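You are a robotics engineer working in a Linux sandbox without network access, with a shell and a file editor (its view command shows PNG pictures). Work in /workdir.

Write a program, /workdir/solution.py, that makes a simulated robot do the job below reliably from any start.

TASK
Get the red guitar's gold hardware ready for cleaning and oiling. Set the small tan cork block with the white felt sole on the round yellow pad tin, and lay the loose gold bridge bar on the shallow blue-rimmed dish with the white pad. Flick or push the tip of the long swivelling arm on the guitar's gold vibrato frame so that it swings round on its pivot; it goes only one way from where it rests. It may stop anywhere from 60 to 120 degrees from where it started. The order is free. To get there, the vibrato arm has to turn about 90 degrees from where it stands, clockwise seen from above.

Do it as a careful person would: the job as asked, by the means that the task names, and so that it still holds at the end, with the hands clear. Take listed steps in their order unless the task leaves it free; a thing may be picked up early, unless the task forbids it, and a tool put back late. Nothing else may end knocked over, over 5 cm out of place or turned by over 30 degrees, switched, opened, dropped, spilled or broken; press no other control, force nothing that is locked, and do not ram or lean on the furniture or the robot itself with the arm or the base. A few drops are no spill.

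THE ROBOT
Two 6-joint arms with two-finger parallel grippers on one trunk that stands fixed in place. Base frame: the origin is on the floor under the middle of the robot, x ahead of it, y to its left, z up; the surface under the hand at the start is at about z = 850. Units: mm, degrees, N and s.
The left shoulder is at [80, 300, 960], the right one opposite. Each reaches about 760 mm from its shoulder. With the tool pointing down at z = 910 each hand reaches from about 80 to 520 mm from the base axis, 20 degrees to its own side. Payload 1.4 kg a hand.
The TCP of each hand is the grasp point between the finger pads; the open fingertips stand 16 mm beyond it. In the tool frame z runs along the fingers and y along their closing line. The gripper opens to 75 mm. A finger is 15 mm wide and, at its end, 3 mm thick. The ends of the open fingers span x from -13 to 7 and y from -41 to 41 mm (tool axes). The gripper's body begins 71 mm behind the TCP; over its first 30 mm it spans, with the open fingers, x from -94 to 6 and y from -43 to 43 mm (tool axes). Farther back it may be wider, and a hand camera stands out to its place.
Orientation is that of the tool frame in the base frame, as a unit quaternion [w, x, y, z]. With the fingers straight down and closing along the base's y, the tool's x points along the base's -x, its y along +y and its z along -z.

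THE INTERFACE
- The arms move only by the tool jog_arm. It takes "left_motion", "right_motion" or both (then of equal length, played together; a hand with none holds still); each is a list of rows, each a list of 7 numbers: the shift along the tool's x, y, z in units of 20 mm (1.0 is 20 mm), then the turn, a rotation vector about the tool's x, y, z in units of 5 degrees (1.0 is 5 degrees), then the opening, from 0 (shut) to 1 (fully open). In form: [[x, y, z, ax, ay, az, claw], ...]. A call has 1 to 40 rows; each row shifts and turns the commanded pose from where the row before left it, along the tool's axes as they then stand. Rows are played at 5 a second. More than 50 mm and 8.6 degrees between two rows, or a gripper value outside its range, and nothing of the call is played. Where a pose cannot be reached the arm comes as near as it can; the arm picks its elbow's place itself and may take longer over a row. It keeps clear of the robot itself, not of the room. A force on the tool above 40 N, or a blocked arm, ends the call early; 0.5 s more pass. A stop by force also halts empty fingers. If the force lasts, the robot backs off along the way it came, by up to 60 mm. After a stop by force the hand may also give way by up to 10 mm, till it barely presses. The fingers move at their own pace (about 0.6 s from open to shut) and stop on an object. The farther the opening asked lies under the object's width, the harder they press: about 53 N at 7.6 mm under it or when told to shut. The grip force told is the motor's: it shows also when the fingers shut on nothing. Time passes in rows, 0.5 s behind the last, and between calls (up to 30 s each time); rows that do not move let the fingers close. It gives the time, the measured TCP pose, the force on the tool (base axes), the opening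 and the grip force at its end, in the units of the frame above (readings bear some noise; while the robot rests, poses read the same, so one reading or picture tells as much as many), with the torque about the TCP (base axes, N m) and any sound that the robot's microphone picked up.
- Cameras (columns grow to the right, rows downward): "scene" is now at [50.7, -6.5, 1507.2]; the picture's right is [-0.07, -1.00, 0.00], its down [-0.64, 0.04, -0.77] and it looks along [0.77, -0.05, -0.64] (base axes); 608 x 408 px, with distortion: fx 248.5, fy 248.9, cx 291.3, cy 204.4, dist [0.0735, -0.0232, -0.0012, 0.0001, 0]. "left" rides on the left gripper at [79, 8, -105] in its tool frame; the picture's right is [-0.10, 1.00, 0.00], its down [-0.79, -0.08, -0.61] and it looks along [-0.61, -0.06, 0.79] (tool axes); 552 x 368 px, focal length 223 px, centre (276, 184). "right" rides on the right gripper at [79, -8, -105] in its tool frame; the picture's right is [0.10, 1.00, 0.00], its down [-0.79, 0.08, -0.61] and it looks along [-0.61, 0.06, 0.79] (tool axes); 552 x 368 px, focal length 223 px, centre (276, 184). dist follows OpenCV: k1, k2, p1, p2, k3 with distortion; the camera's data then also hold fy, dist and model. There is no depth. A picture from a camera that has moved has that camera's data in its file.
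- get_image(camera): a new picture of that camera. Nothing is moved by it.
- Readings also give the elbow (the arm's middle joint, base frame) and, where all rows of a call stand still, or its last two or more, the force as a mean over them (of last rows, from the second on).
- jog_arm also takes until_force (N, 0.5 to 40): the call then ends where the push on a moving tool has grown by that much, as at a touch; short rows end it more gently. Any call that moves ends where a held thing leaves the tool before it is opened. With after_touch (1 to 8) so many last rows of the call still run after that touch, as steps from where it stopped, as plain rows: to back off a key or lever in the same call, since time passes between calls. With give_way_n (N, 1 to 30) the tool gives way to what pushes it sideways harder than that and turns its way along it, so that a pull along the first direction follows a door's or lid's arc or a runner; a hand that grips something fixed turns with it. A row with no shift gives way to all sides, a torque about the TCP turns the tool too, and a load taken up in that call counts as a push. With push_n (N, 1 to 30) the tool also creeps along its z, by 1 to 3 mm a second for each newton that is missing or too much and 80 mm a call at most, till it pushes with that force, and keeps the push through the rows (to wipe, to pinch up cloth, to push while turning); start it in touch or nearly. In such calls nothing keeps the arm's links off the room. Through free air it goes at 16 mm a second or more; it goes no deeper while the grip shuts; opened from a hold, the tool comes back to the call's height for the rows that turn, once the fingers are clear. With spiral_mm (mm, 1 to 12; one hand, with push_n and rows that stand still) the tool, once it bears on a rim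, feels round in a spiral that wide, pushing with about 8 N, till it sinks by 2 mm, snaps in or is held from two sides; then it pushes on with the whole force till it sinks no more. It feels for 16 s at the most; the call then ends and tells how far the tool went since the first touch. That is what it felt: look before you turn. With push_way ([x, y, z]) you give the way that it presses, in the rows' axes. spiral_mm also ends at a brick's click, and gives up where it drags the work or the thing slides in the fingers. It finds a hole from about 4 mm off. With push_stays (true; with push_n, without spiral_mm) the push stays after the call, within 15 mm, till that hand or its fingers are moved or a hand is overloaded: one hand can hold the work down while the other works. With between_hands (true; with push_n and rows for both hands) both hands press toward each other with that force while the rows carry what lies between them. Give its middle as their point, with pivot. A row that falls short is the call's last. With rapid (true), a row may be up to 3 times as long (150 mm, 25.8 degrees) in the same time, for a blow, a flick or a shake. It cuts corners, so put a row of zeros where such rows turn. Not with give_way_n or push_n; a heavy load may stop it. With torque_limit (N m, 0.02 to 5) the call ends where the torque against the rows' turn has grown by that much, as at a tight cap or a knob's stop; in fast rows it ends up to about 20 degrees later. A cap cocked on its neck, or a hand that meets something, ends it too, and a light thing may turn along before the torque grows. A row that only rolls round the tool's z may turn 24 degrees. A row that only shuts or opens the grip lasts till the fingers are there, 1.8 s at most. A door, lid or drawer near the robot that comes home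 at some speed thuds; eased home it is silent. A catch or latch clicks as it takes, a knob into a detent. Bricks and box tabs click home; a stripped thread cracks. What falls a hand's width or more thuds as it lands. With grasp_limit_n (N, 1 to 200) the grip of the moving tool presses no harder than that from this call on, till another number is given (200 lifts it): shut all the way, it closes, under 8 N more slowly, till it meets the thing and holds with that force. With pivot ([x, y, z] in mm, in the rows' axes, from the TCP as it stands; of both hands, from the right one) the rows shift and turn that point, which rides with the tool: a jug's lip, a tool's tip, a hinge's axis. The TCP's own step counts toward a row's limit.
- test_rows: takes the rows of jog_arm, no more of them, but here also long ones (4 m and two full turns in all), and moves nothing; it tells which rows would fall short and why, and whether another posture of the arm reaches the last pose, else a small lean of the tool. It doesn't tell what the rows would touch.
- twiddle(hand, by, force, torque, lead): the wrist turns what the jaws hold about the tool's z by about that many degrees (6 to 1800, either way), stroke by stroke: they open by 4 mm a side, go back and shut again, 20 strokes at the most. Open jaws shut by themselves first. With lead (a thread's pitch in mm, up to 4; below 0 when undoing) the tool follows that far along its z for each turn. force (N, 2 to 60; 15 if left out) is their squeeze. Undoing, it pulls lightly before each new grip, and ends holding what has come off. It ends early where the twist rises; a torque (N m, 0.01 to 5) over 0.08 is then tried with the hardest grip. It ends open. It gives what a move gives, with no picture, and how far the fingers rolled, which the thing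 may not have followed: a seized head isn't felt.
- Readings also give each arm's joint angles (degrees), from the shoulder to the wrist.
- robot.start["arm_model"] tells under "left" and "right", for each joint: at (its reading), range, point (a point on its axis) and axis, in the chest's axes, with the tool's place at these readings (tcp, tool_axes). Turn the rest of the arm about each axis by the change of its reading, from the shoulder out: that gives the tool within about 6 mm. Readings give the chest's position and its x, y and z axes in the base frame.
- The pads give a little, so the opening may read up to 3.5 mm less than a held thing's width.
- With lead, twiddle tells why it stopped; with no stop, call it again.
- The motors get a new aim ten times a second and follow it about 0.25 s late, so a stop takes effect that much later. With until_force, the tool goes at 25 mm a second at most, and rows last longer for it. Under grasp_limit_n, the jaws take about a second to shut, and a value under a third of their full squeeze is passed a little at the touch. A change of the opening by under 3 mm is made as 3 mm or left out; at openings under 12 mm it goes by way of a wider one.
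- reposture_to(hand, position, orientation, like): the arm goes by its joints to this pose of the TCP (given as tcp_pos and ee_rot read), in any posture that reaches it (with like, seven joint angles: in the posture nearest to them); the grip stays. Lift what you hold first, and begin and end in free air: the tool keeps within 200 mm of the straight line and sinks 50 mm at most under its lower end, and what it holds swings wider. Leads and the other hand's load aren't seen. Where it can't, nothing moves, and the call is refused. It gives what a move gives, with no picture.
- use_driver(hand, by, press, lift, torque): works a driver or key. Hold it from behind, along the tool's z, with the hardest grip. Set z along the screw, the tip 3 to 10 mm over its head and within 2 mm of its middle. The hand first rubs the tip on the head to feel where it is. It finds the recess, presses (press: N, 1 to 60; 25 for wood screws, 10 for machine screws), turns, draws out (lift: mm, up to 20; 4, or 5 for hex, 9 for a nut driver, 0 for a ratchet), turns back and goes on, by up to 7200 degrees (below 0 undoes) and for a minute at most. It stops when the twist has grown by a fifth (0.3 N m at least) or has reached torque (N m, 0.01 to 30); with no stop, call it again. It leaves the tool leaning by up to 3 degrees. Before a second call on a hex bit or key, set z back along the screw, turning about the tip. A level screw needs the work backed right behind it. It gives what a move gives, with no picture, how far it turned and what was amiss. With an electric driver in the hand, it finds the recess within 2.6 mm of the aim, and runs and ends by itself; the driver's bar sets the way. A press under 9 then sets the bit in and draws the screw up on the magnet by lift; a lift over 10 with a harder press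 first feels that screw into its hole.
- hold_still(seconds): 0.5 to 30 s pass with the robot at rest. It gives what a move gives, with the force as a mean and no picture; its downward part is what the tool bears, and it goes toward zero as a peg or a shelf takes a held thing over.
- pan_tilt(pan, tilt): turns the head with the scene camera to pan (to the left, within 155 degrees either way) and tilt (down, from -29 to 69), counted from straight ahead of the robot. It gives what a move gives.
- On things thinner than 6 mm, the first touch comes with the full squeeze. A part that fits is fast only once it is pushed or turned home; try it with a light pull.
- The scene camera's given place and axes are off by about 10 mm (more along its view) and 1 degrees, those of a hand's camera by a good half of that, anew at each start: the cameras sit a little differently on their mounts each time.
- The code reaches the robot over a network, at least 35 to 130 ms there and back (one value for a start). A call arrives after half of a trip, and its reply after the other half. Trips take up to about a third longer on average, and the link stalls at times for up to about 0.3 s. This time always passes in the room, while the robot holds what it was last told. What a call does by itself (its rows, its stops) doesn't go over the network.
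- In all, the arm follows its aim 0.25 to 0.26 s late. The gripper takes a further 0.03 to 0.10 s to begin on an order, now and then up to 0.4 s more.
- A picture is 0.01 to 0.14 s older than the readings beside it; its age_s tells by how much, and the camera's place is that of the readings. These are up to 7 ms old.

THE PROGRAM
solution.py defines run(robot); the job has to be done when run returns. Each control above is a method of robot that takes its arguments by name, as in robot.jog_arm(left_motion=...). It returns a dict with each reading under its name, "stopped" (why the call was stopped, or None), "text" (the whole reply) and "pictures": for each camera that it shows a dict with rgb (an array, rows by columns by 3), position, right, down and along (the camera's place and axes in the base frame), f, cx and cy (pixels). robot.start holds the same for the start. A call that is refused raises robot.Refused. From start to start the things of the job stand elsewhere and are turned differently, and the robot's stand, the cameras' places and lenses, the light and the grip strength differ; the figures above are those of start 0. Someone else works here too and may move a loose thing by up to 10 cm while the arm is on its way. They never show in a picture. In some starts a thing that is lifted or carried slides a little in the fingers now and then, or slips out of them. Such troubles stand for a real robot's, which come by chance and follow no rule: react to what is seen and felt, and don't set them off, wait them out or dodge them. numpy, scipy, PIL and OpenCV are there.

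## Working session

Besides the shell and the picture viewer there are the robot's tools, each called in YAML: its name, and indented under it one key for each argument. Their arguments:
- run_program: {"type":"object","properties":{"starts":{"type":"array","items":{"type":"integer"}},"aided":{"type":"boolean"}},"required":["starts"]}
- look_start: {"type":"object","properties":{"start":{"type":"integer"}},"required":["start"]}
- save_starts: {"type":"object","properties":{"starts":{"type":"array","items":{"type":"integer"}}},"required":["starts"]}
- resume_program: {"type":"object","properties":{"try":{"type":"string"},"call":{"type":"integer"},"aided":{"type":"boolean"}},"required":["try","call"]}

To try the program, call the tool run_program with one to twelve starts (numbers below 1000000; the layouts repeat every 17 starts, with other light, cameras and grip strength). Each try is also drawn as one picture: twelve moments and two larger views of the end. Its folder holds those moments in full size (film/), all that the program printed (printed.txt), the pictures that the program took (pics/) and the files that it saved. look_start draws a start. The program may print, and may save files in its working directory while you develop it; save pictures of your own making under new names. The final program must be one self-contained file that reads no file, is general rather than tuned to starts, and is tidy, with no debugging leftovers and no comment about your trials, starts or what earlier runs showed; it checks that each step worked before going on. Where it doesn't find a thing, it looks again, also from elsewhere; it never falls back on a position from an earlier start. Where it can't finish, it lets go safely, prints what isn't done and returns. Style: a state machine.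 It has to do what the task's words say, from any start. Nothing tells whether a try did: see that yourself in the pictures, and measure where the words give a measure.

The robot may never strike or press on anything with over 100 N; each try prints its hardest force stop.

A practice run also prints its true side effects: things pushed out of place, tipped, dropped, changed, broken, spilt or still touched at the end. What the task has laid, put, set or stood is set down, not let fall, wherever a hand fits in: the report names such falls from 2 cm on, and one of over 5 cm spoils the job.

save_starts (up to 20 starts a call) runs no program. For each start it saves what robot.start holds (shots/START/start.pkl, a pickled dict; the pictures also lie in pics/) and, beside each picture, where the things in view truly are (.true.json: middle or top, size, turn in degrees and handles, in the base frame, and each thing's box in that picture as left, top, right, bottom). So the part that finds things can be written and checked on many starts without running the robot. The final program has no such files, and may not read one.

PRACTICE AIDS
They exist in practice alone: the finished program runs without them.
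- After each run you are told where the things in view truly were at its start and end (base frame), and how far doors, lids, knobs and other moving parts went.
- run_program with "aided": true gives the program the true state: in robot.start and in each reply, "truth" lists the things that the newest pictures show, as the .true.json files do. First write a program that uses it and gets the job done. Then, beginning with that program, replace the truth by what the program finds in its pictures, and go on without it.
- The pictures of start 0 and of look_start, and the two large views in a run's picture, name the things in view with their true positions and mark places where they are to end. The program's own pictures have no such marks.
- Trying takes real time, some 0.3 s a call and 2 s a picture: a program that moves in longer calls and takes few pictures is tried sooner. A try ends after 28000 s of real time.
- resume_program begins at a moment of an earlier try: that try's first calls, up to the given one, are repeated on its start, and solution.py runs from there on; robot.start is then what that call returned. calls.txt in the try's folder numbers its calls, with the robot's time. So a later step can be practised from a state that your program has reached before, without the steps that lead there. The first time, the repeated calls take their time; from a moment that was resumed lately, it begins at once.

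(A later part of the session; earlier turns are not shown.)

```bash
cd /workdir; wc -l src/*.py; cat src/10_geom.py src/15_view.py
```

```text
  141 src/10_geom.py
  138 src/15_view.py
  226 src/20_calib.py
   99 src/30_arm.py
  122 src/40_things.py
   40 src/45_vibrato.py
  129 src/50_plan.py
  304 src/60_job.py
 1199 total
"""Set the cork block on the pad tin, lay the bridge bar on the dish, swing the vibrato arm.

The arms' readings are some degrees off, so the program first calibrates both arms and all
cameras against each other from a few pictures. It then finds each thing by fitting its
shape to the pictures, and a state machine picks, places, pushes and checks.

Units are mm and degrees. A pose is a 4x4 matrix in the base frame.
"""
import itertools
from collections import Counter
from dataclasses import dataclass
from enum import Enum
from functools import cached_property

import cv2
import numpy as np
from scipy.spatial.transform import Rotation

HANDS = ("left", "right")
SIDE = {"left": 1.0, "right": -1.0}
TABLE_Z = 850.0
UP = np.array([0.0, 0.0, 1.0])


# ---------------------------------------------------------------------------- poses

def shift(x=0.0, y=0.0, z=0.0):
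    pose = np.eye(4)
    pose[:3, 3] = x, y, z
    return pose


def turn(axis, angle):
    """Rotation about the x (0), y (1) or z (2) axis."""
    i, j = (axis + 1) % 3, (axis + 2) % 3
    c, s = np.cos(np.radians(angle)), np.sin(np.radians(angle))
    pose = np.eye(4)
    pose[i, i], pose[i, j], pose[j, i], pose[j, j] = c, -s, s, c
    return pose


def pose_from(step):
    """The pose of a shift and a rotation vector, six numbers."""
    pose = shift(*step[:3])
    pose[:3, :3] = Rotation.from_rotvec(np.radians(step[3:])).as_matrix()
    return pose


def step_between(a, b):
    """Shift and rotation vector that lead from pose a to pose b, in the axes of a."""
    step = np.linalg.solve(a, b)
    return np.r_[step[:3, 3], np.degrees(Rotation.from_matrix(step[:3, :3]).as_rotvec())]


def apply(pose, points):
    return np.asarray(points, float) @ pose[:3, :3].T + pose[:3, 3]


def heading(vector):
    return np.degrees(np.arctan2(vector[1], vector[0]))


def wrap(angle):
    return (angle + 180.0) % 360.0 - 180.0


def ramp(value, low, high):
    return np.clip((value - low) / (high - low), 0.0, 1.0)


def box(xs, ys, zs):
    return np.array(list(itertools.product(xs, ys, zs)), float)


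# ---------------------------------------------------------------------------- arm geometry
# Joints: swivel, shoulder, elbow (0 is straight), wrist pitch, wrist yaw, roll.

UPPER_ARM, FOREARM, WRIST_LINK, SHOULDER_LINK = 264.0, 252.3, 74.0, 20.0
TOOL_OFFSET = shift(43.7, 0.0, 166.6)
JOINT_AXES = (2, 1, 1, 1, 2, 0)
JOINT_LINKS = (SHOULDER_LINK, UPPER_ARM, FOREARM, WRIST_LINK, 0.0, 0.0)
JOINT_LOW = np.array([-100.0, -170.0, 7.0, -70.0, -80.0, -114.0])
JOINT_HIGH = np.array([100.0, 20.0, 150.0, 98.0, 80.0, 114.0])
FINGERTIP = 16.0
FULL_OPENING = 75.0


def arm_base(hand):
    return np.array([60.0, 300.0 * SIDE[hand], 960.0])


def joint_frames(hand, joints):
    """The frame of each joint, then the tool's pose."""
    frames, frame = [], shift(*arm_base(hand))
    for axis, link, angle in zip(JOINT_AXES, JOINT_LINKS, joints):
        frame = frame @ turn(axis, angle)
        frames.append(frame)
        frame = frame @ shift(link)
    return frames + [frame @ turn(1, 90.0) @ TOOL_OFFSET]


def forward(hand, joints):
    return joint_frames(hand, joints)[-1]


def inverse(hand, pose):
    """Joints for a tool pose; the elbow comes out straight where it is beyond reach."""
    wrist = apply(pose, -TOOL_OFFSET[:3, 3]) - arm_base(hand)
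    swivel = heading(wrist)
    x_axis, _, z_axis = (turn(2, -swivel) @ pose)[:3, :3].T
    pitch = np.arctan2(-z_axis[2], z_axis[0])
    unrolled = np.array([-np.sin(pitch), 0.0, -np.cos(pitch)])
    roll = np.arctan2(x_axis @ np.cross(z_axis, unrolled), x_axis @ unrolled)
    out = np.hypot(wrist[0], wrist[1]) - SHOULDER_LINK - WRIST_LINK * np.cos(pitch)
    up = wrist[2] + WRIST_LINK * np.sin(pitch)
    cosine = (out ** 2 + up ** 2 - UPPER_ARM ** 2 - FOREARM ** 2) / (2 * UPPER_ARM * FOREARM)
    elbow = np.arccos(np.clip(cosine, -1.0, 1.0))
    shoulder = -np.arctan2(up, out) - np.arctan2(FOREARM * np.sin(elbow),
                                                 UPPER_ARM + FOREARM * np.cos(elbow))
    yaw = np.arcsin(np.clip(z_axis[1], -1.0, 1.0))
    return np.r_[swivel, np.degrees([shoulder, elbow, pitch - shoulder - elbow, yaw, roll])]


def joint_margin(joints):
    """Degrees left to the nearest joint limit."""
    return min((joints - JOINT_LOW).min(), (JOINT_HIGH - joints).min())


def aimed(position, direction, pitch, roll=0.0):
    """A tool pose that points along a compass direction, pitched down from the level."""
    return shift(*position) @ turn(2, direction) @ turn(1, pitch + 90.0) @ turn(2, roll)


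def gripper_hulls(opening):
    """Convex parts that enclose the gripper, in the tool frame."""
    hulls = [box((-94, 8), (-50, 50), (-115, -68))]
    for side in (-1.0, 1.0):
        inner = opening / 2
        hulls.append(np.r_[box((-5, 7), (inner, inner + 3), (FINGERTIP,)),
                           box((-80, 7), (inner, inner + 24), (-72, -52))] * (1, side, 1))
    return hulls


# ---------------------------------------------------------------------------- pictures

class View:
    """One picture. Its pose is the corrected one, set by the calibration."""

    def __init__(self, camera, picture, opening=None):
        self.camera, self.opening = camera, opening
        self.rgb = np.ascontiguousarray(picture["rgb"][..., :3], np.uint8)
        self.shape = self.rgb.shape[:2]
        self.focal = np.array([picture["f"], picture.get("fy") or picture["f"]], float)
        self.centre = np.array([picture["cx"], picture["cy"]], float) - 0.5
        dist = picture.get("dist")
        self.dist = np.zeros(5) if dist is None else np.array(dist, float)
        axes = np.array([picture["right"], picture["down"], picture["along"]], float).T
        self.told = shift(*picture["position"])
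        self.told[:3, :3] = Rotation.from_matrix(axes).as_matrix()
        self.pose = self.told
        self.joints = self.tool = None
        self.play = np.zeros(6)
        self.clear = np.ones(self.shape, bool)

    @cached_property
    def tints(self):
        """Log red over green, log green over blue and log brightness, against the plain grey.

        Overexposed pixels count as brighter than they read.
        """
        levels = np.log(cv2.GaussianBlur(self.rgb.astype(np.float32), (0, 0), 0.6) + 10.0)
        tints = np.dstack([-np.diff(levels, axis=2), levels[..., 1]])
        plain = (self.clear & (np.abs(tints[..., :2]).max(2) < 0.3)
                 & (self.rgb.min(2) > 60) & (self.rgb.max(2) < 250))
        grey = np.median(tints[plain], axis=0) if plain.any() else np.float32([0.0, 0.0, 5.0])
        red, yellow, bright = np.moveaxis(tints - grey, 2, 0)
        return red, yellow, bright + 0.5 * ramp(levels[..., 1], np.log(225.0), np.log(255.0))

    def score(self, look):
        """How much each pixel has a look, from 0 to 1; NaN where it is hidden."""
        return np.where(self.clear, look(*self.tints), np.nan).astype(np.float32)

    def project(self, points):
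        """Pixels of points in the base frame; those behind the camera land far outside."""
        local = (np.asarray(points, float) - self.pose[:3, 3]) @ self.pose[:3, :3]
        flat = np.clip(local[..., :2] / np.maximum(local[..., 2:], 1e-3), -8.0, 8.0)
        if self.dist.any():
            x, y = flat[..., 0], flat[..., 1]
            k1, k2, p1, p2, k3 = self.dist
            r2 = np.minimum(x * x + y * y, 2.5)
            gain = 1 + r2 * (k1 + r2 * (k2 + r2 * k3))
            flat = np.stack([x * gain + 2 * p1 * x * y + p2 * (r2 + 2 * x * x),
                             y * gain + 2 * p2 * x * y + p1 * (r2 + 2 * y * y)], -1)
        return flat * self.focal + self.centre

    def rays(self, pixels):
        """Undistorted image-plane coordinates of pixels."""
        matrix = np.eye(3)
        matrix[[0, 1], [0, 1]], matrix[:2, 2] = self.focal, self.centre
        return cv2.undistortPoints(pixels.reshape(-1, 1, 2), matrix, self.dist).reshape(-1, 2)

    def covered_by(self, hulls, margin):
        """The pixels that convex bodies cover, with a margin."""
        covered = np.zeros(self.shape, np.uint8)
        for hull in hulls:
            corners = cv2.convexHull(self.project(hull).round().astype(np.int32))
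            cv2.fillConvexPoly(covered, corners, 1)
            cv2.polylines(covered, [corners], True, 1, 2 * margin)
        return covered > 0

    def outline(self, hull, count):
        """Evenly spread pixels on the outline of a convex body, and the outward normals."""
        corners = cv2.convexHull(self.project(hull).astype(np.float32))[:, 0]
        sides = np.concatenate([corners[1:], corners[:1]]) - corners
        lengths = np.hypot(sides[:, 0], sides[:, 1]) + 1e-6
        ends = np.cumsum(lengths)
        along = (np.arange(count) + 0.5) / count * ends[-1]
        side = np.searchsorted(ends, along)
        way = sides[side] / lengths[side, None]
        return (corners[side] + way * (along - ends[side] + lengths[side])[:, None],
                way[:, ::-1] * (1.0, -1.0))


def sample(image, pixels):
    """An image's values at pixels (rows by columns by 2); NaN outside of it."""
    return cv2.remap(image, pixels.astype(np.float32), None, cv2.INTER_LINEAR,
                     borderMode=cv2.BORDER_CONSTANT, borderValue=np.nan)


def edge_contrast(view, score, parts, pose, width=1.0):
    """How much higher a score is just inside a shape's outlines than just outside of them.

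    A part is a convex hull and a number of probes, negative for a hole. There is one value
    for each probe, NaN where it is hidden.
    """
    probes = [view.outline(apply(pose, hull), abs(count)) for hull, count in parts]
    pixels = np.concatenate([at for at, _ in probes])
    normals = np.concatenate([out * np.sign(count) for (_, out), (_, count) in zip(probes, parts)])
    offsets = width * np.array([-2.0, -0.8, 0.8, 2.0])[:, None, None]
    values = sample(score, pixels + offsets * normals)
    return (values[0] + values[1] - values[2] - values[3]) / 2


def climb(merit, start, steps, widths=(3.0, 1.6, 1.0, 1.0, 1.0)):
    """Maximise merit(values, probe width) by a pattern search with halving steps."""
    best, moves = np.array(start, float), np.diag(np.array(steps, float))
    moves = moves[np.flatnonzero(steps)]
    moves = np.concatenate([moves, [a + sign * b for a, b in itertools.combinations(moves, 2)
                                    for sign in (1, -1)] or moves[:0]])
    for width in widths:
        value = merit(best, width)
        for _ in range(12):
            before = value
            for move in np.concatenate([moves, -moves]):
                tried = merit(best + move, width)
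                if tried > value:
                    best, value = best + move, tried
            if value == before:
                break
        moves = moves / 2
    return best


FINGER_ENDS = [(np.r_[box((-4.0, 6.5), (37.5, 40.0), (15.0,)),
                      box((-21.0, 5.7), (37.5, 44.8), (-6.0,))] * (1, side, 1), 60)
               for side in (-1.0, 1.0)]


def find_fingers(view, tool):
    """The shift, in the tool's axes, at which the open fingers show in a hand picture."""
    darkness = -np.log(cv2.cvtColor(view.rgb, cv2.COLOR_RGB2GRAY).astype(np.float32) + 10.0)

    def merit(offset, width):
        contrast = edge_contrast(view, darkness, FINGER_ENDS, tool @ shift(*offset), width)
        return np.nanmean(np.tanh(contrast))

    grid = [(x, y, 0.0) for x in range(-20, 21, 4) for y in range(-16, 17, 4)]
    offset = climb(merit, max(grid, key=lambda guess: merit(guess, 3.0)), (2.0, 2.0, 2.0))
    return offset, merit(offset, 1.0)
```

```bash
cd /workdir; cat src/20_calib.py src/30_arm.py
```

```text
# ---------------------------------------------------------------------------- calibration

class Calibration:
    """How arms and cameras differ from their readings, found by bundle adjustment.

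    The errors of each camera are six joint offsets, four joint compliances under gravity,
    the tool's shift in the home pose, and the mount's shift and turn. Each picture adds a
    little play in the joints.
    """

    OFFSETS, SAG, HOME, MOUNT = slice(0, 6), slice(6, 10), slice(10, 13), slice(13, 19)
    MEAN = np.r_[np.zeros(6), 0.15, 0.4, 1.1, 0.2, np.zeros(9)]
    HAND_SPREAD = np.r_[[0.6] * 3, [2.5] * 3, 0.06, 0.15, 0.3, 0.1, [2.5] * 3, [0.8] * 3, [0.5] * 3]
    HEAD_SPREAD = np.r_[[1.0] * 13, 7.0, 7.0, 12.0, [0.8] * 3]
    PLAY_SPREAD = np.array([0.15, 0.06, 0.06, 0.08, 0.08, 0.08])
    CAMERAS = HANDS + ("scene",)

    def __init__(self, start):
        self.mount, self.home = {"scene": np.eye(4)}, {}
        for hand in HANDS:
            tool = read_pose(start, hand)
            self.mount[hand] = np.linalg.solve(tool, View(hand, start["pictures"][hand]).told)
            self.home[hand] = inverse(hand, tool)
        self.expected = {camera: self.MEAN.copy() for camera in self.CAMERAS}
        self.errors = {camera: self.MEAN.copy() for camera in self.CAMERAS}
        self.views, self.features, self.links = [], [], []

    def sight_fingers(self, view):
        """Set a hand camera's place from where it sees the open fingers; False if unclear."""
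        offset, contrast = find_fingers(view, view.pose @ np.linalg.inv(self.mount[view.camera]))
        for errors in (self.expected, self.errors):
            errors[view.camera][self.MOUNT][:3] = -offset
        return contrast > 0.38

    def _deflected(self, hand, joints, errors, play=0.0):
        """The tool's pose by the read joints, and with their offsets, sag and play."""
        frames = joint_frames(hand, joints)
        places = [frame[:3, 3] for frame in frames]
        masses = [(1.0, (places[1] + places[2]) / 2), (1.0, (places[2] + places[3]) / 2),
                  (1.2, apply(frames[-1], (-44.0, 0.0, -150.0)))]
        bent = joints + errors[self.OFFSETS] + play
        for j, compliance in enumerate(errors[self.SAG], 1):
            lever = sum(mass * (place - places[j]) for mass, place in masses[min(j - 1, 2):])
            axis = frames[j][:3, JOINT_AXES[j]]
            bent[j] += compliance * (lever[0] * axis[1] - lever[1] * axis[0]) / 300.0
        return frames[-1], forward(hand, bent)

    def _correction(self, hand, joints, errors, play=0.0):
        """What turns a read pose into the true one."""
        read_home, bent_home = self._deflected(hand, self.home[hand], errors)
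        read, bent = self._deflected(hand, joints, errors, play)
        anchor = shift(*(read_home - bent_home)[:3, 3] + errors[self.HOME])
        return anchor @ bent @ np.linalg.inv(read)

    def true_of(self, hand, read):
        return self._correction(hand, inverse(hand, read), self.errors[hand]) @ read

    def reading_of(self, hand, pose):
        read = pose
        for _ in range(3):
            correction = self._correction(hand, inverse(hand, read), self.errors[hand])
            read = np.linalg.solve(correction, pose)
        return read

    def _camera_pose(self, view, errors):
        mount = self.mount[view.camera]
        pose = view.told @ np.linalg.solve(mount, pose_from(errors[self.MOUNT]) @ mount)
        if view.camera in HANDS:
            pose = self._correction(view.camera, view.joints, errors, view.play) @ pose
        return pose

    def correct(self, view):
        """Give a view its true pose, and mask the gripper in it."""
        errors, mount = self.errors[view.camera], self.mount[view.camera]
        if view.camera in HANDS:
            view.joints = inverse(view.camera, view.told @ np.linalg.inv(mount))
        view.pose = self._camera_pose(view, errors)
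        if view.camera in HANDS:
            view.tool = view.pose @ np.linalg.inv(pose_from(errors[self.MOUNT]) @ mount)
            hulls = [apply(view.tool, hull) for hull in gripper_hulls(view.opening)]
            view.clear = ~view.covered_by(hulls, 2)
        return view

    def add(self, view):
        """Match a view's features with those of the views added before."""
        grey = cv2.resize(cv2.cvtColor(view.rgb, cv2.COLOR_RGB2GRAY), None, fx=2, fy=2,
                          interpolation=cv2.INTER_CUBIC)
        mask = cv2.erode(view.clear.astype(np.uint8), np.ones((11, 11), np.uint8))
        sift = cv2.SIFT_create(2500, contrastThreshold=0.02)
        keys, marks = sift.detectAndCompute(grey, cv2.resize(mask, grey.shape[::-1]))
        if len(keys) < 20:
            return
        rays = view.rays((np.array([key.pt for key in keys]) - 0.75) / 2)
        marks = np.sqrt(marks / marks.sum(1, keepdims=True))
        for index, (other_rays, other_marks) in enumerate(self.features):
            likeness = marks @ other_marks.T
            partner = likeness.argmax(1)
            second, best = np.partition(likeness, -2, 1)[:, -2:].T
            mutual = likeness.argmax(0)[partner] == np.arange(len(partner))
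            own = np.flatnonzero(mutual & (1 - best < 0.6 * (1 - second)))
            if len(own) < 10:
                continue
            _, agree = cv2.findEssentialMat(rays[own], other_rays[partner[own]], np.eye(3),
                                            cv2.RANSAC, 0.999, 1.0 / view.focal[0])
            if agree is not None and agree.sum() >= 10:
                self.links += [((len(self.views), k), (index, partner[k]))
                               for k in own[agree.ravel() > 0]]
        self.views.append(view)
        self.features.append((rays, marks))

    def _sightings(self):
        """Point number, view number and ray of each sighting of a matched feature."""
        parent = {}

        def root(node):
            while parent.setdefault(node, node) != node:
                node = parent[node]
            return node

        for a, b in self.links:
            parent[root(a)] = root(b)
        groups = {}
        for node in parent:
            groups.setdefault(root(node), []).append(node)
        tracks = [g for g in groups.values() if len({v for v, _ in g}) == len(g)]
        table = np.array([(p, v, *self.features[v][0][k])
                          for p, track in enumerate(tracks) for v, k in track]).reshape(-1, 4)
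        return table[:, 0].astype(int), table[:, 1].astype(int), table[:, 2:]

    def _triangulate(self, point, seen_in, ray):
        poses = np.array([view.pose for view in self.views])[seen_in]
        way = np.einsum("nij,nj->ni", poses[:, :3, :3], np.c_[ray, np.ones(len(ray))])
        way /= np.linalg.norm(way, axis=1, keepdims=True)
        across = np.eye(3) - way[:, :, None] * way[:, None, :]
        normal = np.tile(1e-9 * np.eye(3), (point.max() + 1, 1, 1))
        target = np.zeros((len(normal), 3, 1))
        np.add.at(normal, point, across)
        np.add.at(target, point, across @ poses[:, :3, 3:])
        return np.linalg.solve(normal, target)[..., 0]

    def _pose_slopes(self):
        """How each view's pose changes with the cameras' errors and with its play."""
        count, size = len(self.views), len(self.MEAN)
        by_errors = np.zeros((count, 6, len(self.CAMERAS), size))
        by_play = np.zeros((count, 6, count, 6))
        for i, view in enumerate(self.views):
            errors = self.errors[view.camera]
            by_errors[i, :, self.CAMERAS.index(view.camera)] = np.array(
                [step_between(view.pose, self._camera_pose(view, errors + nudge))
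                 for nudge in 1e-3 * np.eye(size)]).T / 1e-3
            if view.camera in HANDS:
                for j, frame in enumerate(joint_frames(view.camera, view.joints)[:6]):
                    axis = frame[:3, JOINT_AXES[j]]
                    swing = np.radians(np.cross(axis, (view.pose - frame)[:3, 3]))
                    by_play[i, :, i, j] = (np.array([swing, axis]) @ view.pose[:3, :3]).ravel()
        return np.c_[by_errors.reshape(6 * count, -1), by_play.reshape(6 * count, -1)]

    def _improve(self, sightings, points, slopes, tolerance):
        """One Gauss-Newton step; returns the moved points and each sighting's miss in pixels."""
        point, seen_in, ray = sightings
        count = len(self.views)
        poses = np.array([view.pose for view in self.views])[seen_in]
        focal = np.array([view.focal[0] for view in self.views])[seen_in, None]
        local = np.einsum("ni,nij->nj", points[point] - poses[:, :3, 3], poses[:, :3, :3])
        depth = np.maximum(local[:, 2:], 30.0)
        miss = (local[:, :2] / depth - ray) * focal
        size = np.where(local[:, 2] > 30.0, np.linalg.norm(miss, axis=1), np.inf)
        weight = (1 / (1 + (size / tolerance) ** 2) / max(tolerance, 0.7) ** 2)[:, None, None]
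        by_local = np.concatenate([np.tile(np.eye(2), (len(ray), 1, 1)),
                                   -(local[:, :2] / depth)[..., None]], 2) * (focal / depth)[..., None]
        by_point = by_local @ poses[:, :3, :3].transpose(0, 2, 1)
        by_pose = np.concatenate([-by_local, np.radians(np.cross(by_local, local[:, None]))], 2)
        pose_t, point_t = weight * by_pose.transpose(0, 2, 1), weight * by_point.transpose(0, 2, 1)

        pose_block, pose_pull = np.zeros((count, count, 6, 6)), np.zeros((count, 6, 1))
        point_block = np.tile(1e-5 * np.eye(3), (len(points), 1, 1))
        point_pull, coupling = np.zeros((len(points), 3, 1)), np.zeros((len(points), count, 6, 3))
        np.add.at(pose_block, (seen_in, seen_in), pose_t @ by_pose)
        np.add.at(pose_pull, seen_in, pose_t @ miss[..., None])
        np.add.at(point_block, point, point_t @ by_point)
        np.add.at(point_pull, point, point_t @ miss[..., None])
        coupling[point, seen_in] = pose_t @ by_point
        coupling = coupling.reshape(len(points), 6 * count, 3)
        point_inverse = np.linalg.inv(point_block)
        relayed = coupling @ point_inverse
        normal = (pose_block.transpose(0, 2, 1, 3).reshape(6 * count, -1)
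                  - np.tensordot(relayed, coupling, ((0, 2), (0, 2))))
        pull = pose_pull.ravel() - (relayed @ point_pull).sum(0).ravel()

        offset = np.concatenate([self.errors[name] - self.expected[name] for name in self.CAMERAS]
                                + [view.play for view in self.views])
        spread = np.concatenate(
            [self.HAND_SPREAD, self.HAND_SPREAD, self.HEAD_SPREAD]
            + [self.PLAY_SPREAD * max(1.0, np.linalg.norm(view.play / self.PLAY_SPREAD) / 3)
               for view in self.views])
        change = -np.linalg.solve(slopes.T @ normal @ slopes + np.diag(spread ** -2),
                                  slopes.T @ pull + offset / spread ** 2)
        for camera, errors in zip(self.CAMERAS, np.split(change[:-6 * count], 3)):
            self.errors[camera] += errors
        for view, play in zip(self.views, np.split(change[-6 * count:], count)):
            view.play = view.play + play
            view.pose = self._camera_pose(view, self.errors[view.camera])
        moved = point_inverse @ (point_pull + (slopes @ change @ coupling)[..., None])
        return points - np.clip(moved[..., 0], -100.0, 100.0), size

    def solve(self):
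        """Adjust to all views; returns how many features each of them agrees on."""
        sightings = self._sightings()
        if len(sightings[0]) < 50:
            return np.zeros(len(self.views))
        for tolerance in (12.0, 6.0, 3.0, 1.5, 0.8, 0.6):
            points, slopes = self._triangulate(*sightings), self._pose_slopes()
            for _ in range(10):
                points, miss = self._improve(sightings, points, slopes, tolerance)
        for view in self.views:
            self.correct(view)
        return np.bincount(sightings[1], miss < 1.0, len(self.views))


def read_pose(reply, hand):
    w, x, y, z = reply[hand + "_ee_rot"]
    pose = shift(*reply[hand + "_tcp_pos"])
    pose[:3, :3] = Rotation.from_quat([x, y, z, w]).as_matrix()
    return pose


# ---------------------------------------------------------------------------- arms

class Arm:
    """Moves one arm between true poses."""

    def __init__(self, robot, hand, calibration):
        self.robot, self.hand, self.calibration = robot, hand, calibration
        self.reply = robot.start
        self.command = read_pose(robot.start, hand)
        self.opening = FULL_OPENING

    @property
    def pose(self):
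        return self.calibration.true_of(self.hand, read_pose(self.reply, self.hand))

    @property
    def aim(self):
        """Where the tool would be if its joints had no friction."""
        return self.calibration.true_of(self.hand, self.command)

    @property
    def width(self):
        return self.reply[self.hand + "_gripper_width"]

    def margin(self, pose):
        """Degrees to the nearest joint limit, for the true joints and the read ones."""
        read = self.calibration.reading_of(self.hand, pose)
        return min(joint_margin(inverse(self.hand, either)) for either in (pose, read))

    def elbow_at(self, pose):
        """The elbow's bend as it reads at a pose."""
        return inverse(self.hand, self.calibration.reading_of(self.hand, pose))[2]

    def _play(self, commands, **options):
        """Play one row for each commanded pose; False if the arm was stopped on the way."""
        for first in range(0, len(commands), 40):
            poses = [self.command] + commands[first:first + 40]
            rows = [(step_between(a, b) / [20, 20, 20, 5, 5, 5]).tolist()
                    + [self.opening / FULL_OPENING] for a, b in zip(poses, poses[1:])]
            self.reply = self.robot.jog_arm(**{self.hand + "_motion": rows}, **options)
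            if self.reply["stopped"] or "out of reach" in self.reply["text"]:
                self.command = read_pose(self.reply, self.hand)
                return False
            self.command = poses[-1]
        return True

    def move(self, *poses, stride=40.0, **options):
        """Pass through poses by the joints, at most stride mm a row.

        A nearly straight elbow is moved slowly, as the hand would swing otherwise.
        """
        corners = [np.clip(inverse(self.hand, pose), JOINT_LOW, JOINT_HIGH)
                   for pose in (self.aim, *poses)]
        path = np.concatenate([np.linspace(a, b, 8, endpoint=False)
                               for a, b in zip(corners, corners[1:])] + [corners[-1:]])
        reads = [self.calibration.reading_of(self.hand, forward(self.hand, q)) for q in path]
        steps = np.array([step_between(a, b) for a, b in zip(reads, reads[1:])])
        elbow = np.minimum(path[:, 2], [inverse(self.hand, read)[2] for read in reads])
        rows = np.max([np.linalg.norm(steps[:, :3], axis=1) / stride,
                       np.linalg.norm(steps[:, 3:], axis=1) / 7.5,
                       np.abs(np.diff(elbow)) / np.maximum((elbow[1:] - 8.0) / 7.0, 1.0)], axis=0)
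        clock = np.r_[0.0, np.cumsum(rows + 1e-6)]
        ticks = np.linspace(0.0, clock[-1], int(np.ceil(clock[-1])) + 1)[1:]
        joints = np.array([np.interp(ticks, clock, column) for column in path.T]).T
        return self._play([self.calibration.reading_of(self.hand, forward(self.hand, q))
                           for q in joints], **options)

    def travel(self, pose, floor):
        """Go to a pose in free air, keeping the TCP above a height on the way."""
        start, end = inverse(self.hand, self.aim), inverse(self.hand, pose)
        way = []
        if np.linalg.norm((pose - self.aim)[:2, 3]) > 60.0:
            for joints in np.linspace(start, end, 6)[1:-1]:
                tcp = forward(self.hand, joints)[:3, 3]
                reach = np.linalg.norm((tcp - arm_base(self.hand))[:2])
                joints[1] -= np.degrees(max(0.0, floor - tcp[2]) / reach)
                way.append(forward(self.hand, joints))
        return self.move(*way, pose)

    def settle(self, pose, tolerance=1.5, tries=4):
        """Work off what friction leaves between the tool and a pose; returns the rest in mm."""
        for _ in range(tries):
            if np.abs((pose - self.pose)[:3, 3]).max() < tolerance:
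                break
            aim = pose @ np.linalg.solve(self.pose, self.aim)
            if np.linalg.norm((aim - pose)[:3, 3]) > 25.0 or not self.move(aim, stride=10.0):
                break
        return np.linalg.norm((pose - self.pose)[:3, 3])

    def grip(self, opening, **options):
        """Open or shut the fingers and wait for them."""
        self.opening = opening
        return self._play([self.command] * 3, **options)

    def look(self):
        picture = self.robot.get_image(camera=self.hand)["pictures"][self.hand]
        return self.calibration.correct(View(self.hand, picture, self.width))
```

```bash
cd /workdir; cat src/40_things.py src/45_vibrato.py
```

```text
# ---------------------------------------------------------------------------- finding things
# A look takes a picture's tints (see View.tints) and scores each pixel from 0 to 1.

def looks_tan(red, yellow, bright):
    return (ramp(yellow + 0.5 * red, 0.07, 0.26) * ramp(yellow - red, 0.48, 0.36)
            * ramp(red - yellow, 0.3, 0.1))


def looks_yellow(red, yellow, bright):
    return ramp(yellow - red, 0.22, 0.45)


def looks_blue(red, yellow, bright):
    return ramp(-yellow - 0.5 * red, 0.05, 0.25)


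def looks_red(red, yellow, bright):
    return ramp(red - yellow, 0.3, 0.7)


def disc(radius, *heights):
    angles = np.radians(np.arange(0, 360, 15))
    return np.array([(radius * np.cos(a), radius * np.sin(a), z) for z in heights for a in angles])


@dataclass(frozen=True, eq=False)
class Kind:
    """A thing's size and look. Its frame lies under its middle, with x along its length."""
    name: str
    size: tuple
    look: object
    parts: list         # what shows that look, see edge_contrast
    pinch: float = 0.0  # height of the fingertips over its foot when it is gripped

    @property
    def round(self):
        return self.size[0] == self.size[1]

    @property
    def hull(self):
        length, width, height = self.size
        if self.round:
            return disc(length / 2, 0.0, height)
        return box((-length / 2, length / 2), (-width / 2, width / 2), (0.0, height))


BLOCK = Kind("cork block", (60.0, 36.0, 28.0), looks_tan,
             [(box((-29.5, 29.5), (-17.5, 17.5), (4.0, 27.5)), 60)], pinch=9.0)
BAR = Kind("bridge bar", (84.0, 12.0, 14.0), looks_tan,
           [(box((-41.0, 41.0), (-5.5, 5.5), (0.0, 10.0)), 60)], pinch=2.5)
TIN = Kind("pad tin", (63.0, 63.0, 11.5), looks_yellow, [(disc(28.5, 11.0), 48)])
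DISH = Kind("dish", (79.0, 79.0, 11.5), looks_blue,
            [(disc(39.5, 0.0, 11.5), 36), (disc(36.5, 11.0), -36)])
PLACES = {BLOCK: TIN, BAR: DISH}


@dataclass
class Fit:
    pose: np.ndarray
    contrast: float     # mean over the visible outline
    visible: float      # share of the outline that shows


def upright(values):
    x, y, z, yaw = values
    return shift(x, y, z) @ turn(2, yaw)


def fit_shape(parts, scored_views, pose, steps):
    """Fit a shape to pairs of view and score, from a pose on, by steps in x, y, z and yaw."""
    def contrasts(values, width):
        moved = pose @ upright(values)
        return np.array([edge_contrast(view, score, parts, moved, width)
                         for view, score in scored_views])

    best = climb(lambda values, width: np.nansum(contrasts(values, width)), np.zeros(4), steps)
    found = contrasts(best, 1.3)
    seen = np.isfinite(found)
    return Fit(pose @ upright(best), np.nansum(found) / max(seen.sum(), 1), seen.mean(1).max())


def candidates(parts, view, score, region, foot, level, yaws, cell=2.0):
    """Likely poses of a shape whose frame is at height foot in a region, the best few first.

    The shape's plan is matched to the picture as it falls on the plane at height level.
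    """
    (x0, x1), (y0, y1) = region
    half = int(max(np.linalg.norm(hull[:, :2], axis=1).max() for hull, _ in parts) / cell) + 6
    xs, ys = np.meshgrid(np.arange(x0 - half * cell, x1 + half * cell, cell),
                         np.arange(y0 - half * cell, y1 + half * cell, cell))
    flat = np.nan_to_num(sample(score, view.project(np.dstack([xs, ys, np.full(xs.shape, level)]))))
    poses = []
    for yaw in yaws:
        plan = np.zeros((2 * half + 1, 2 * half + 1), np.float32)
        for hull, probes in parts:
            corners = (apply(turn(2, yaw), hull)[:, :2] / cell + half).round().astype(np.int32)
            cv2.fillConvexPoly(plan, cv2.convexHull(corners), float(probes > 0))
        kernel = plan - cv2.GaussianBlur(plan, (0, 0), 2.5)
        match = cv2.filter2D(flat, -1, kernel)[half:-half, half:-half].copy()
        for _ in range(6):
            row, column = np.unravel_index(match.argmax(), match.shape)
            poses.append(upright((x0 + column * cell, y0 + row * cell, foot, yaw)))
            cv2.circle(match, (int(column), int(row)), int(16 / cell), -np.inf, -1)
    return poses


def best_fit(parts, view, score, poses, steps):
    """Refine the most promising poses and return the best fit."""
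    poses = sorted(poses, key=lambda pose: -np.nansum(edge_contrast(view, score, parts, pose, 1.8)))
    fits = [fit_shape(parts, [(view, score)], pose, steps) for pose in poses[:6]]
    return max(fits, key=lambda fit: fit.contrast * fit.visible ** 0.5)


def find_thing(kind, view, region, foot, hidden=()):
    """The best fit of a thing that stands at height foot in a region; hidden hulls are ignored."""
    score = view.score(kind.look)
    score[view.covered_by(hidden, 1)] = np.nan
    yaws, steps = ((0,), (3, 3, 0, 0)) if kind.round else (range(0, 180, 10), (3, 3, 0, 4))
    poses = candidates(kind.parts, view, score, region, foot, foot + 0.7 * kind.size[2], yaws)
    return best_fit(kind.parts, view, score, poses, steps)


# The vibrato's frame lies on the pivot, level with the top of the arm, with x toward the
# guitar's tail. The swing is the arm's turn from its rest, clockwise seen from above.

def looks_gold(red, yellow, bright):
    return (ramp(red - yellow, 0.6, 0.15) * ramp(bright, -1.2, 0.2)
            * ramp(yellow + 0.4 * np.maximum(bright, 0.0), -0.02, 0.1))


def strip(ends, *heights):
    """A flat body with round ends, each given as (x, y, radius)."""
    return np.concatenate([disc(radius, *heights)[::2] + (x, y, 0.0) for x, y, radius in ends])


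def roller(x, z, radius, *ends):
    return disc(radius, *ends)[::2, [0, 2, 1]] + (x, 0.0, z)


VIBRATO_HEIGHT = 93.0
VIBRATO_FRAME = ([(box((47.5, 112.0), (-74.0, 11.0), (-41.0, -37.5)), 48),
                  (roller(24.0, -27.0, 4.6, -58.0, -10.0), 20),
                  (roller(-20.0, -28.5, 4.0, -58.0, 0.0), 20)]
                 + [(strip([(66.0, y, 6.0), (90.0, y, 6.0)], -39.0), -16)
                    for y in (-60.5, -41.4, -22.3, -3.2)])
ARM_SPINE = [(0.0, 0.0, 9.0), (12.0, -18.0, 7.0), (30.0, -32.5, 5.5), (49.0, -40.5, 5.0),
             (72.0, -43.5, 4.2), (106.5, -45.5, 4.0)]
VIBRATO_ARM = [(strip(ends, -4.0, 0.0), 16) for ends in zip(ARM_SPINE, ARM_SPINE[1:])]


def vibrato_parts(swing):
    return VIBRATO_FRAME + [(apply(turn(2, -swing), hull), probes) for hull, probes in VIBRATO_ARM]


def find_vibrato(view, region, table):
    """The best fit of the vibrato with its arm at rest."""
    score, top = view.score(looks_gold), table + VIBRATO_HEIGHT
    poses = candidates(VIBRATO_FRAME, view, score - view.score(looks_red) / 2, region, top,
                       top - 38.0, range(0, 360, 6), cell=2.5)
    return best_fit(vibrato_parts(0.0), view, score, poses, (3, 3, 0, 2))
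```

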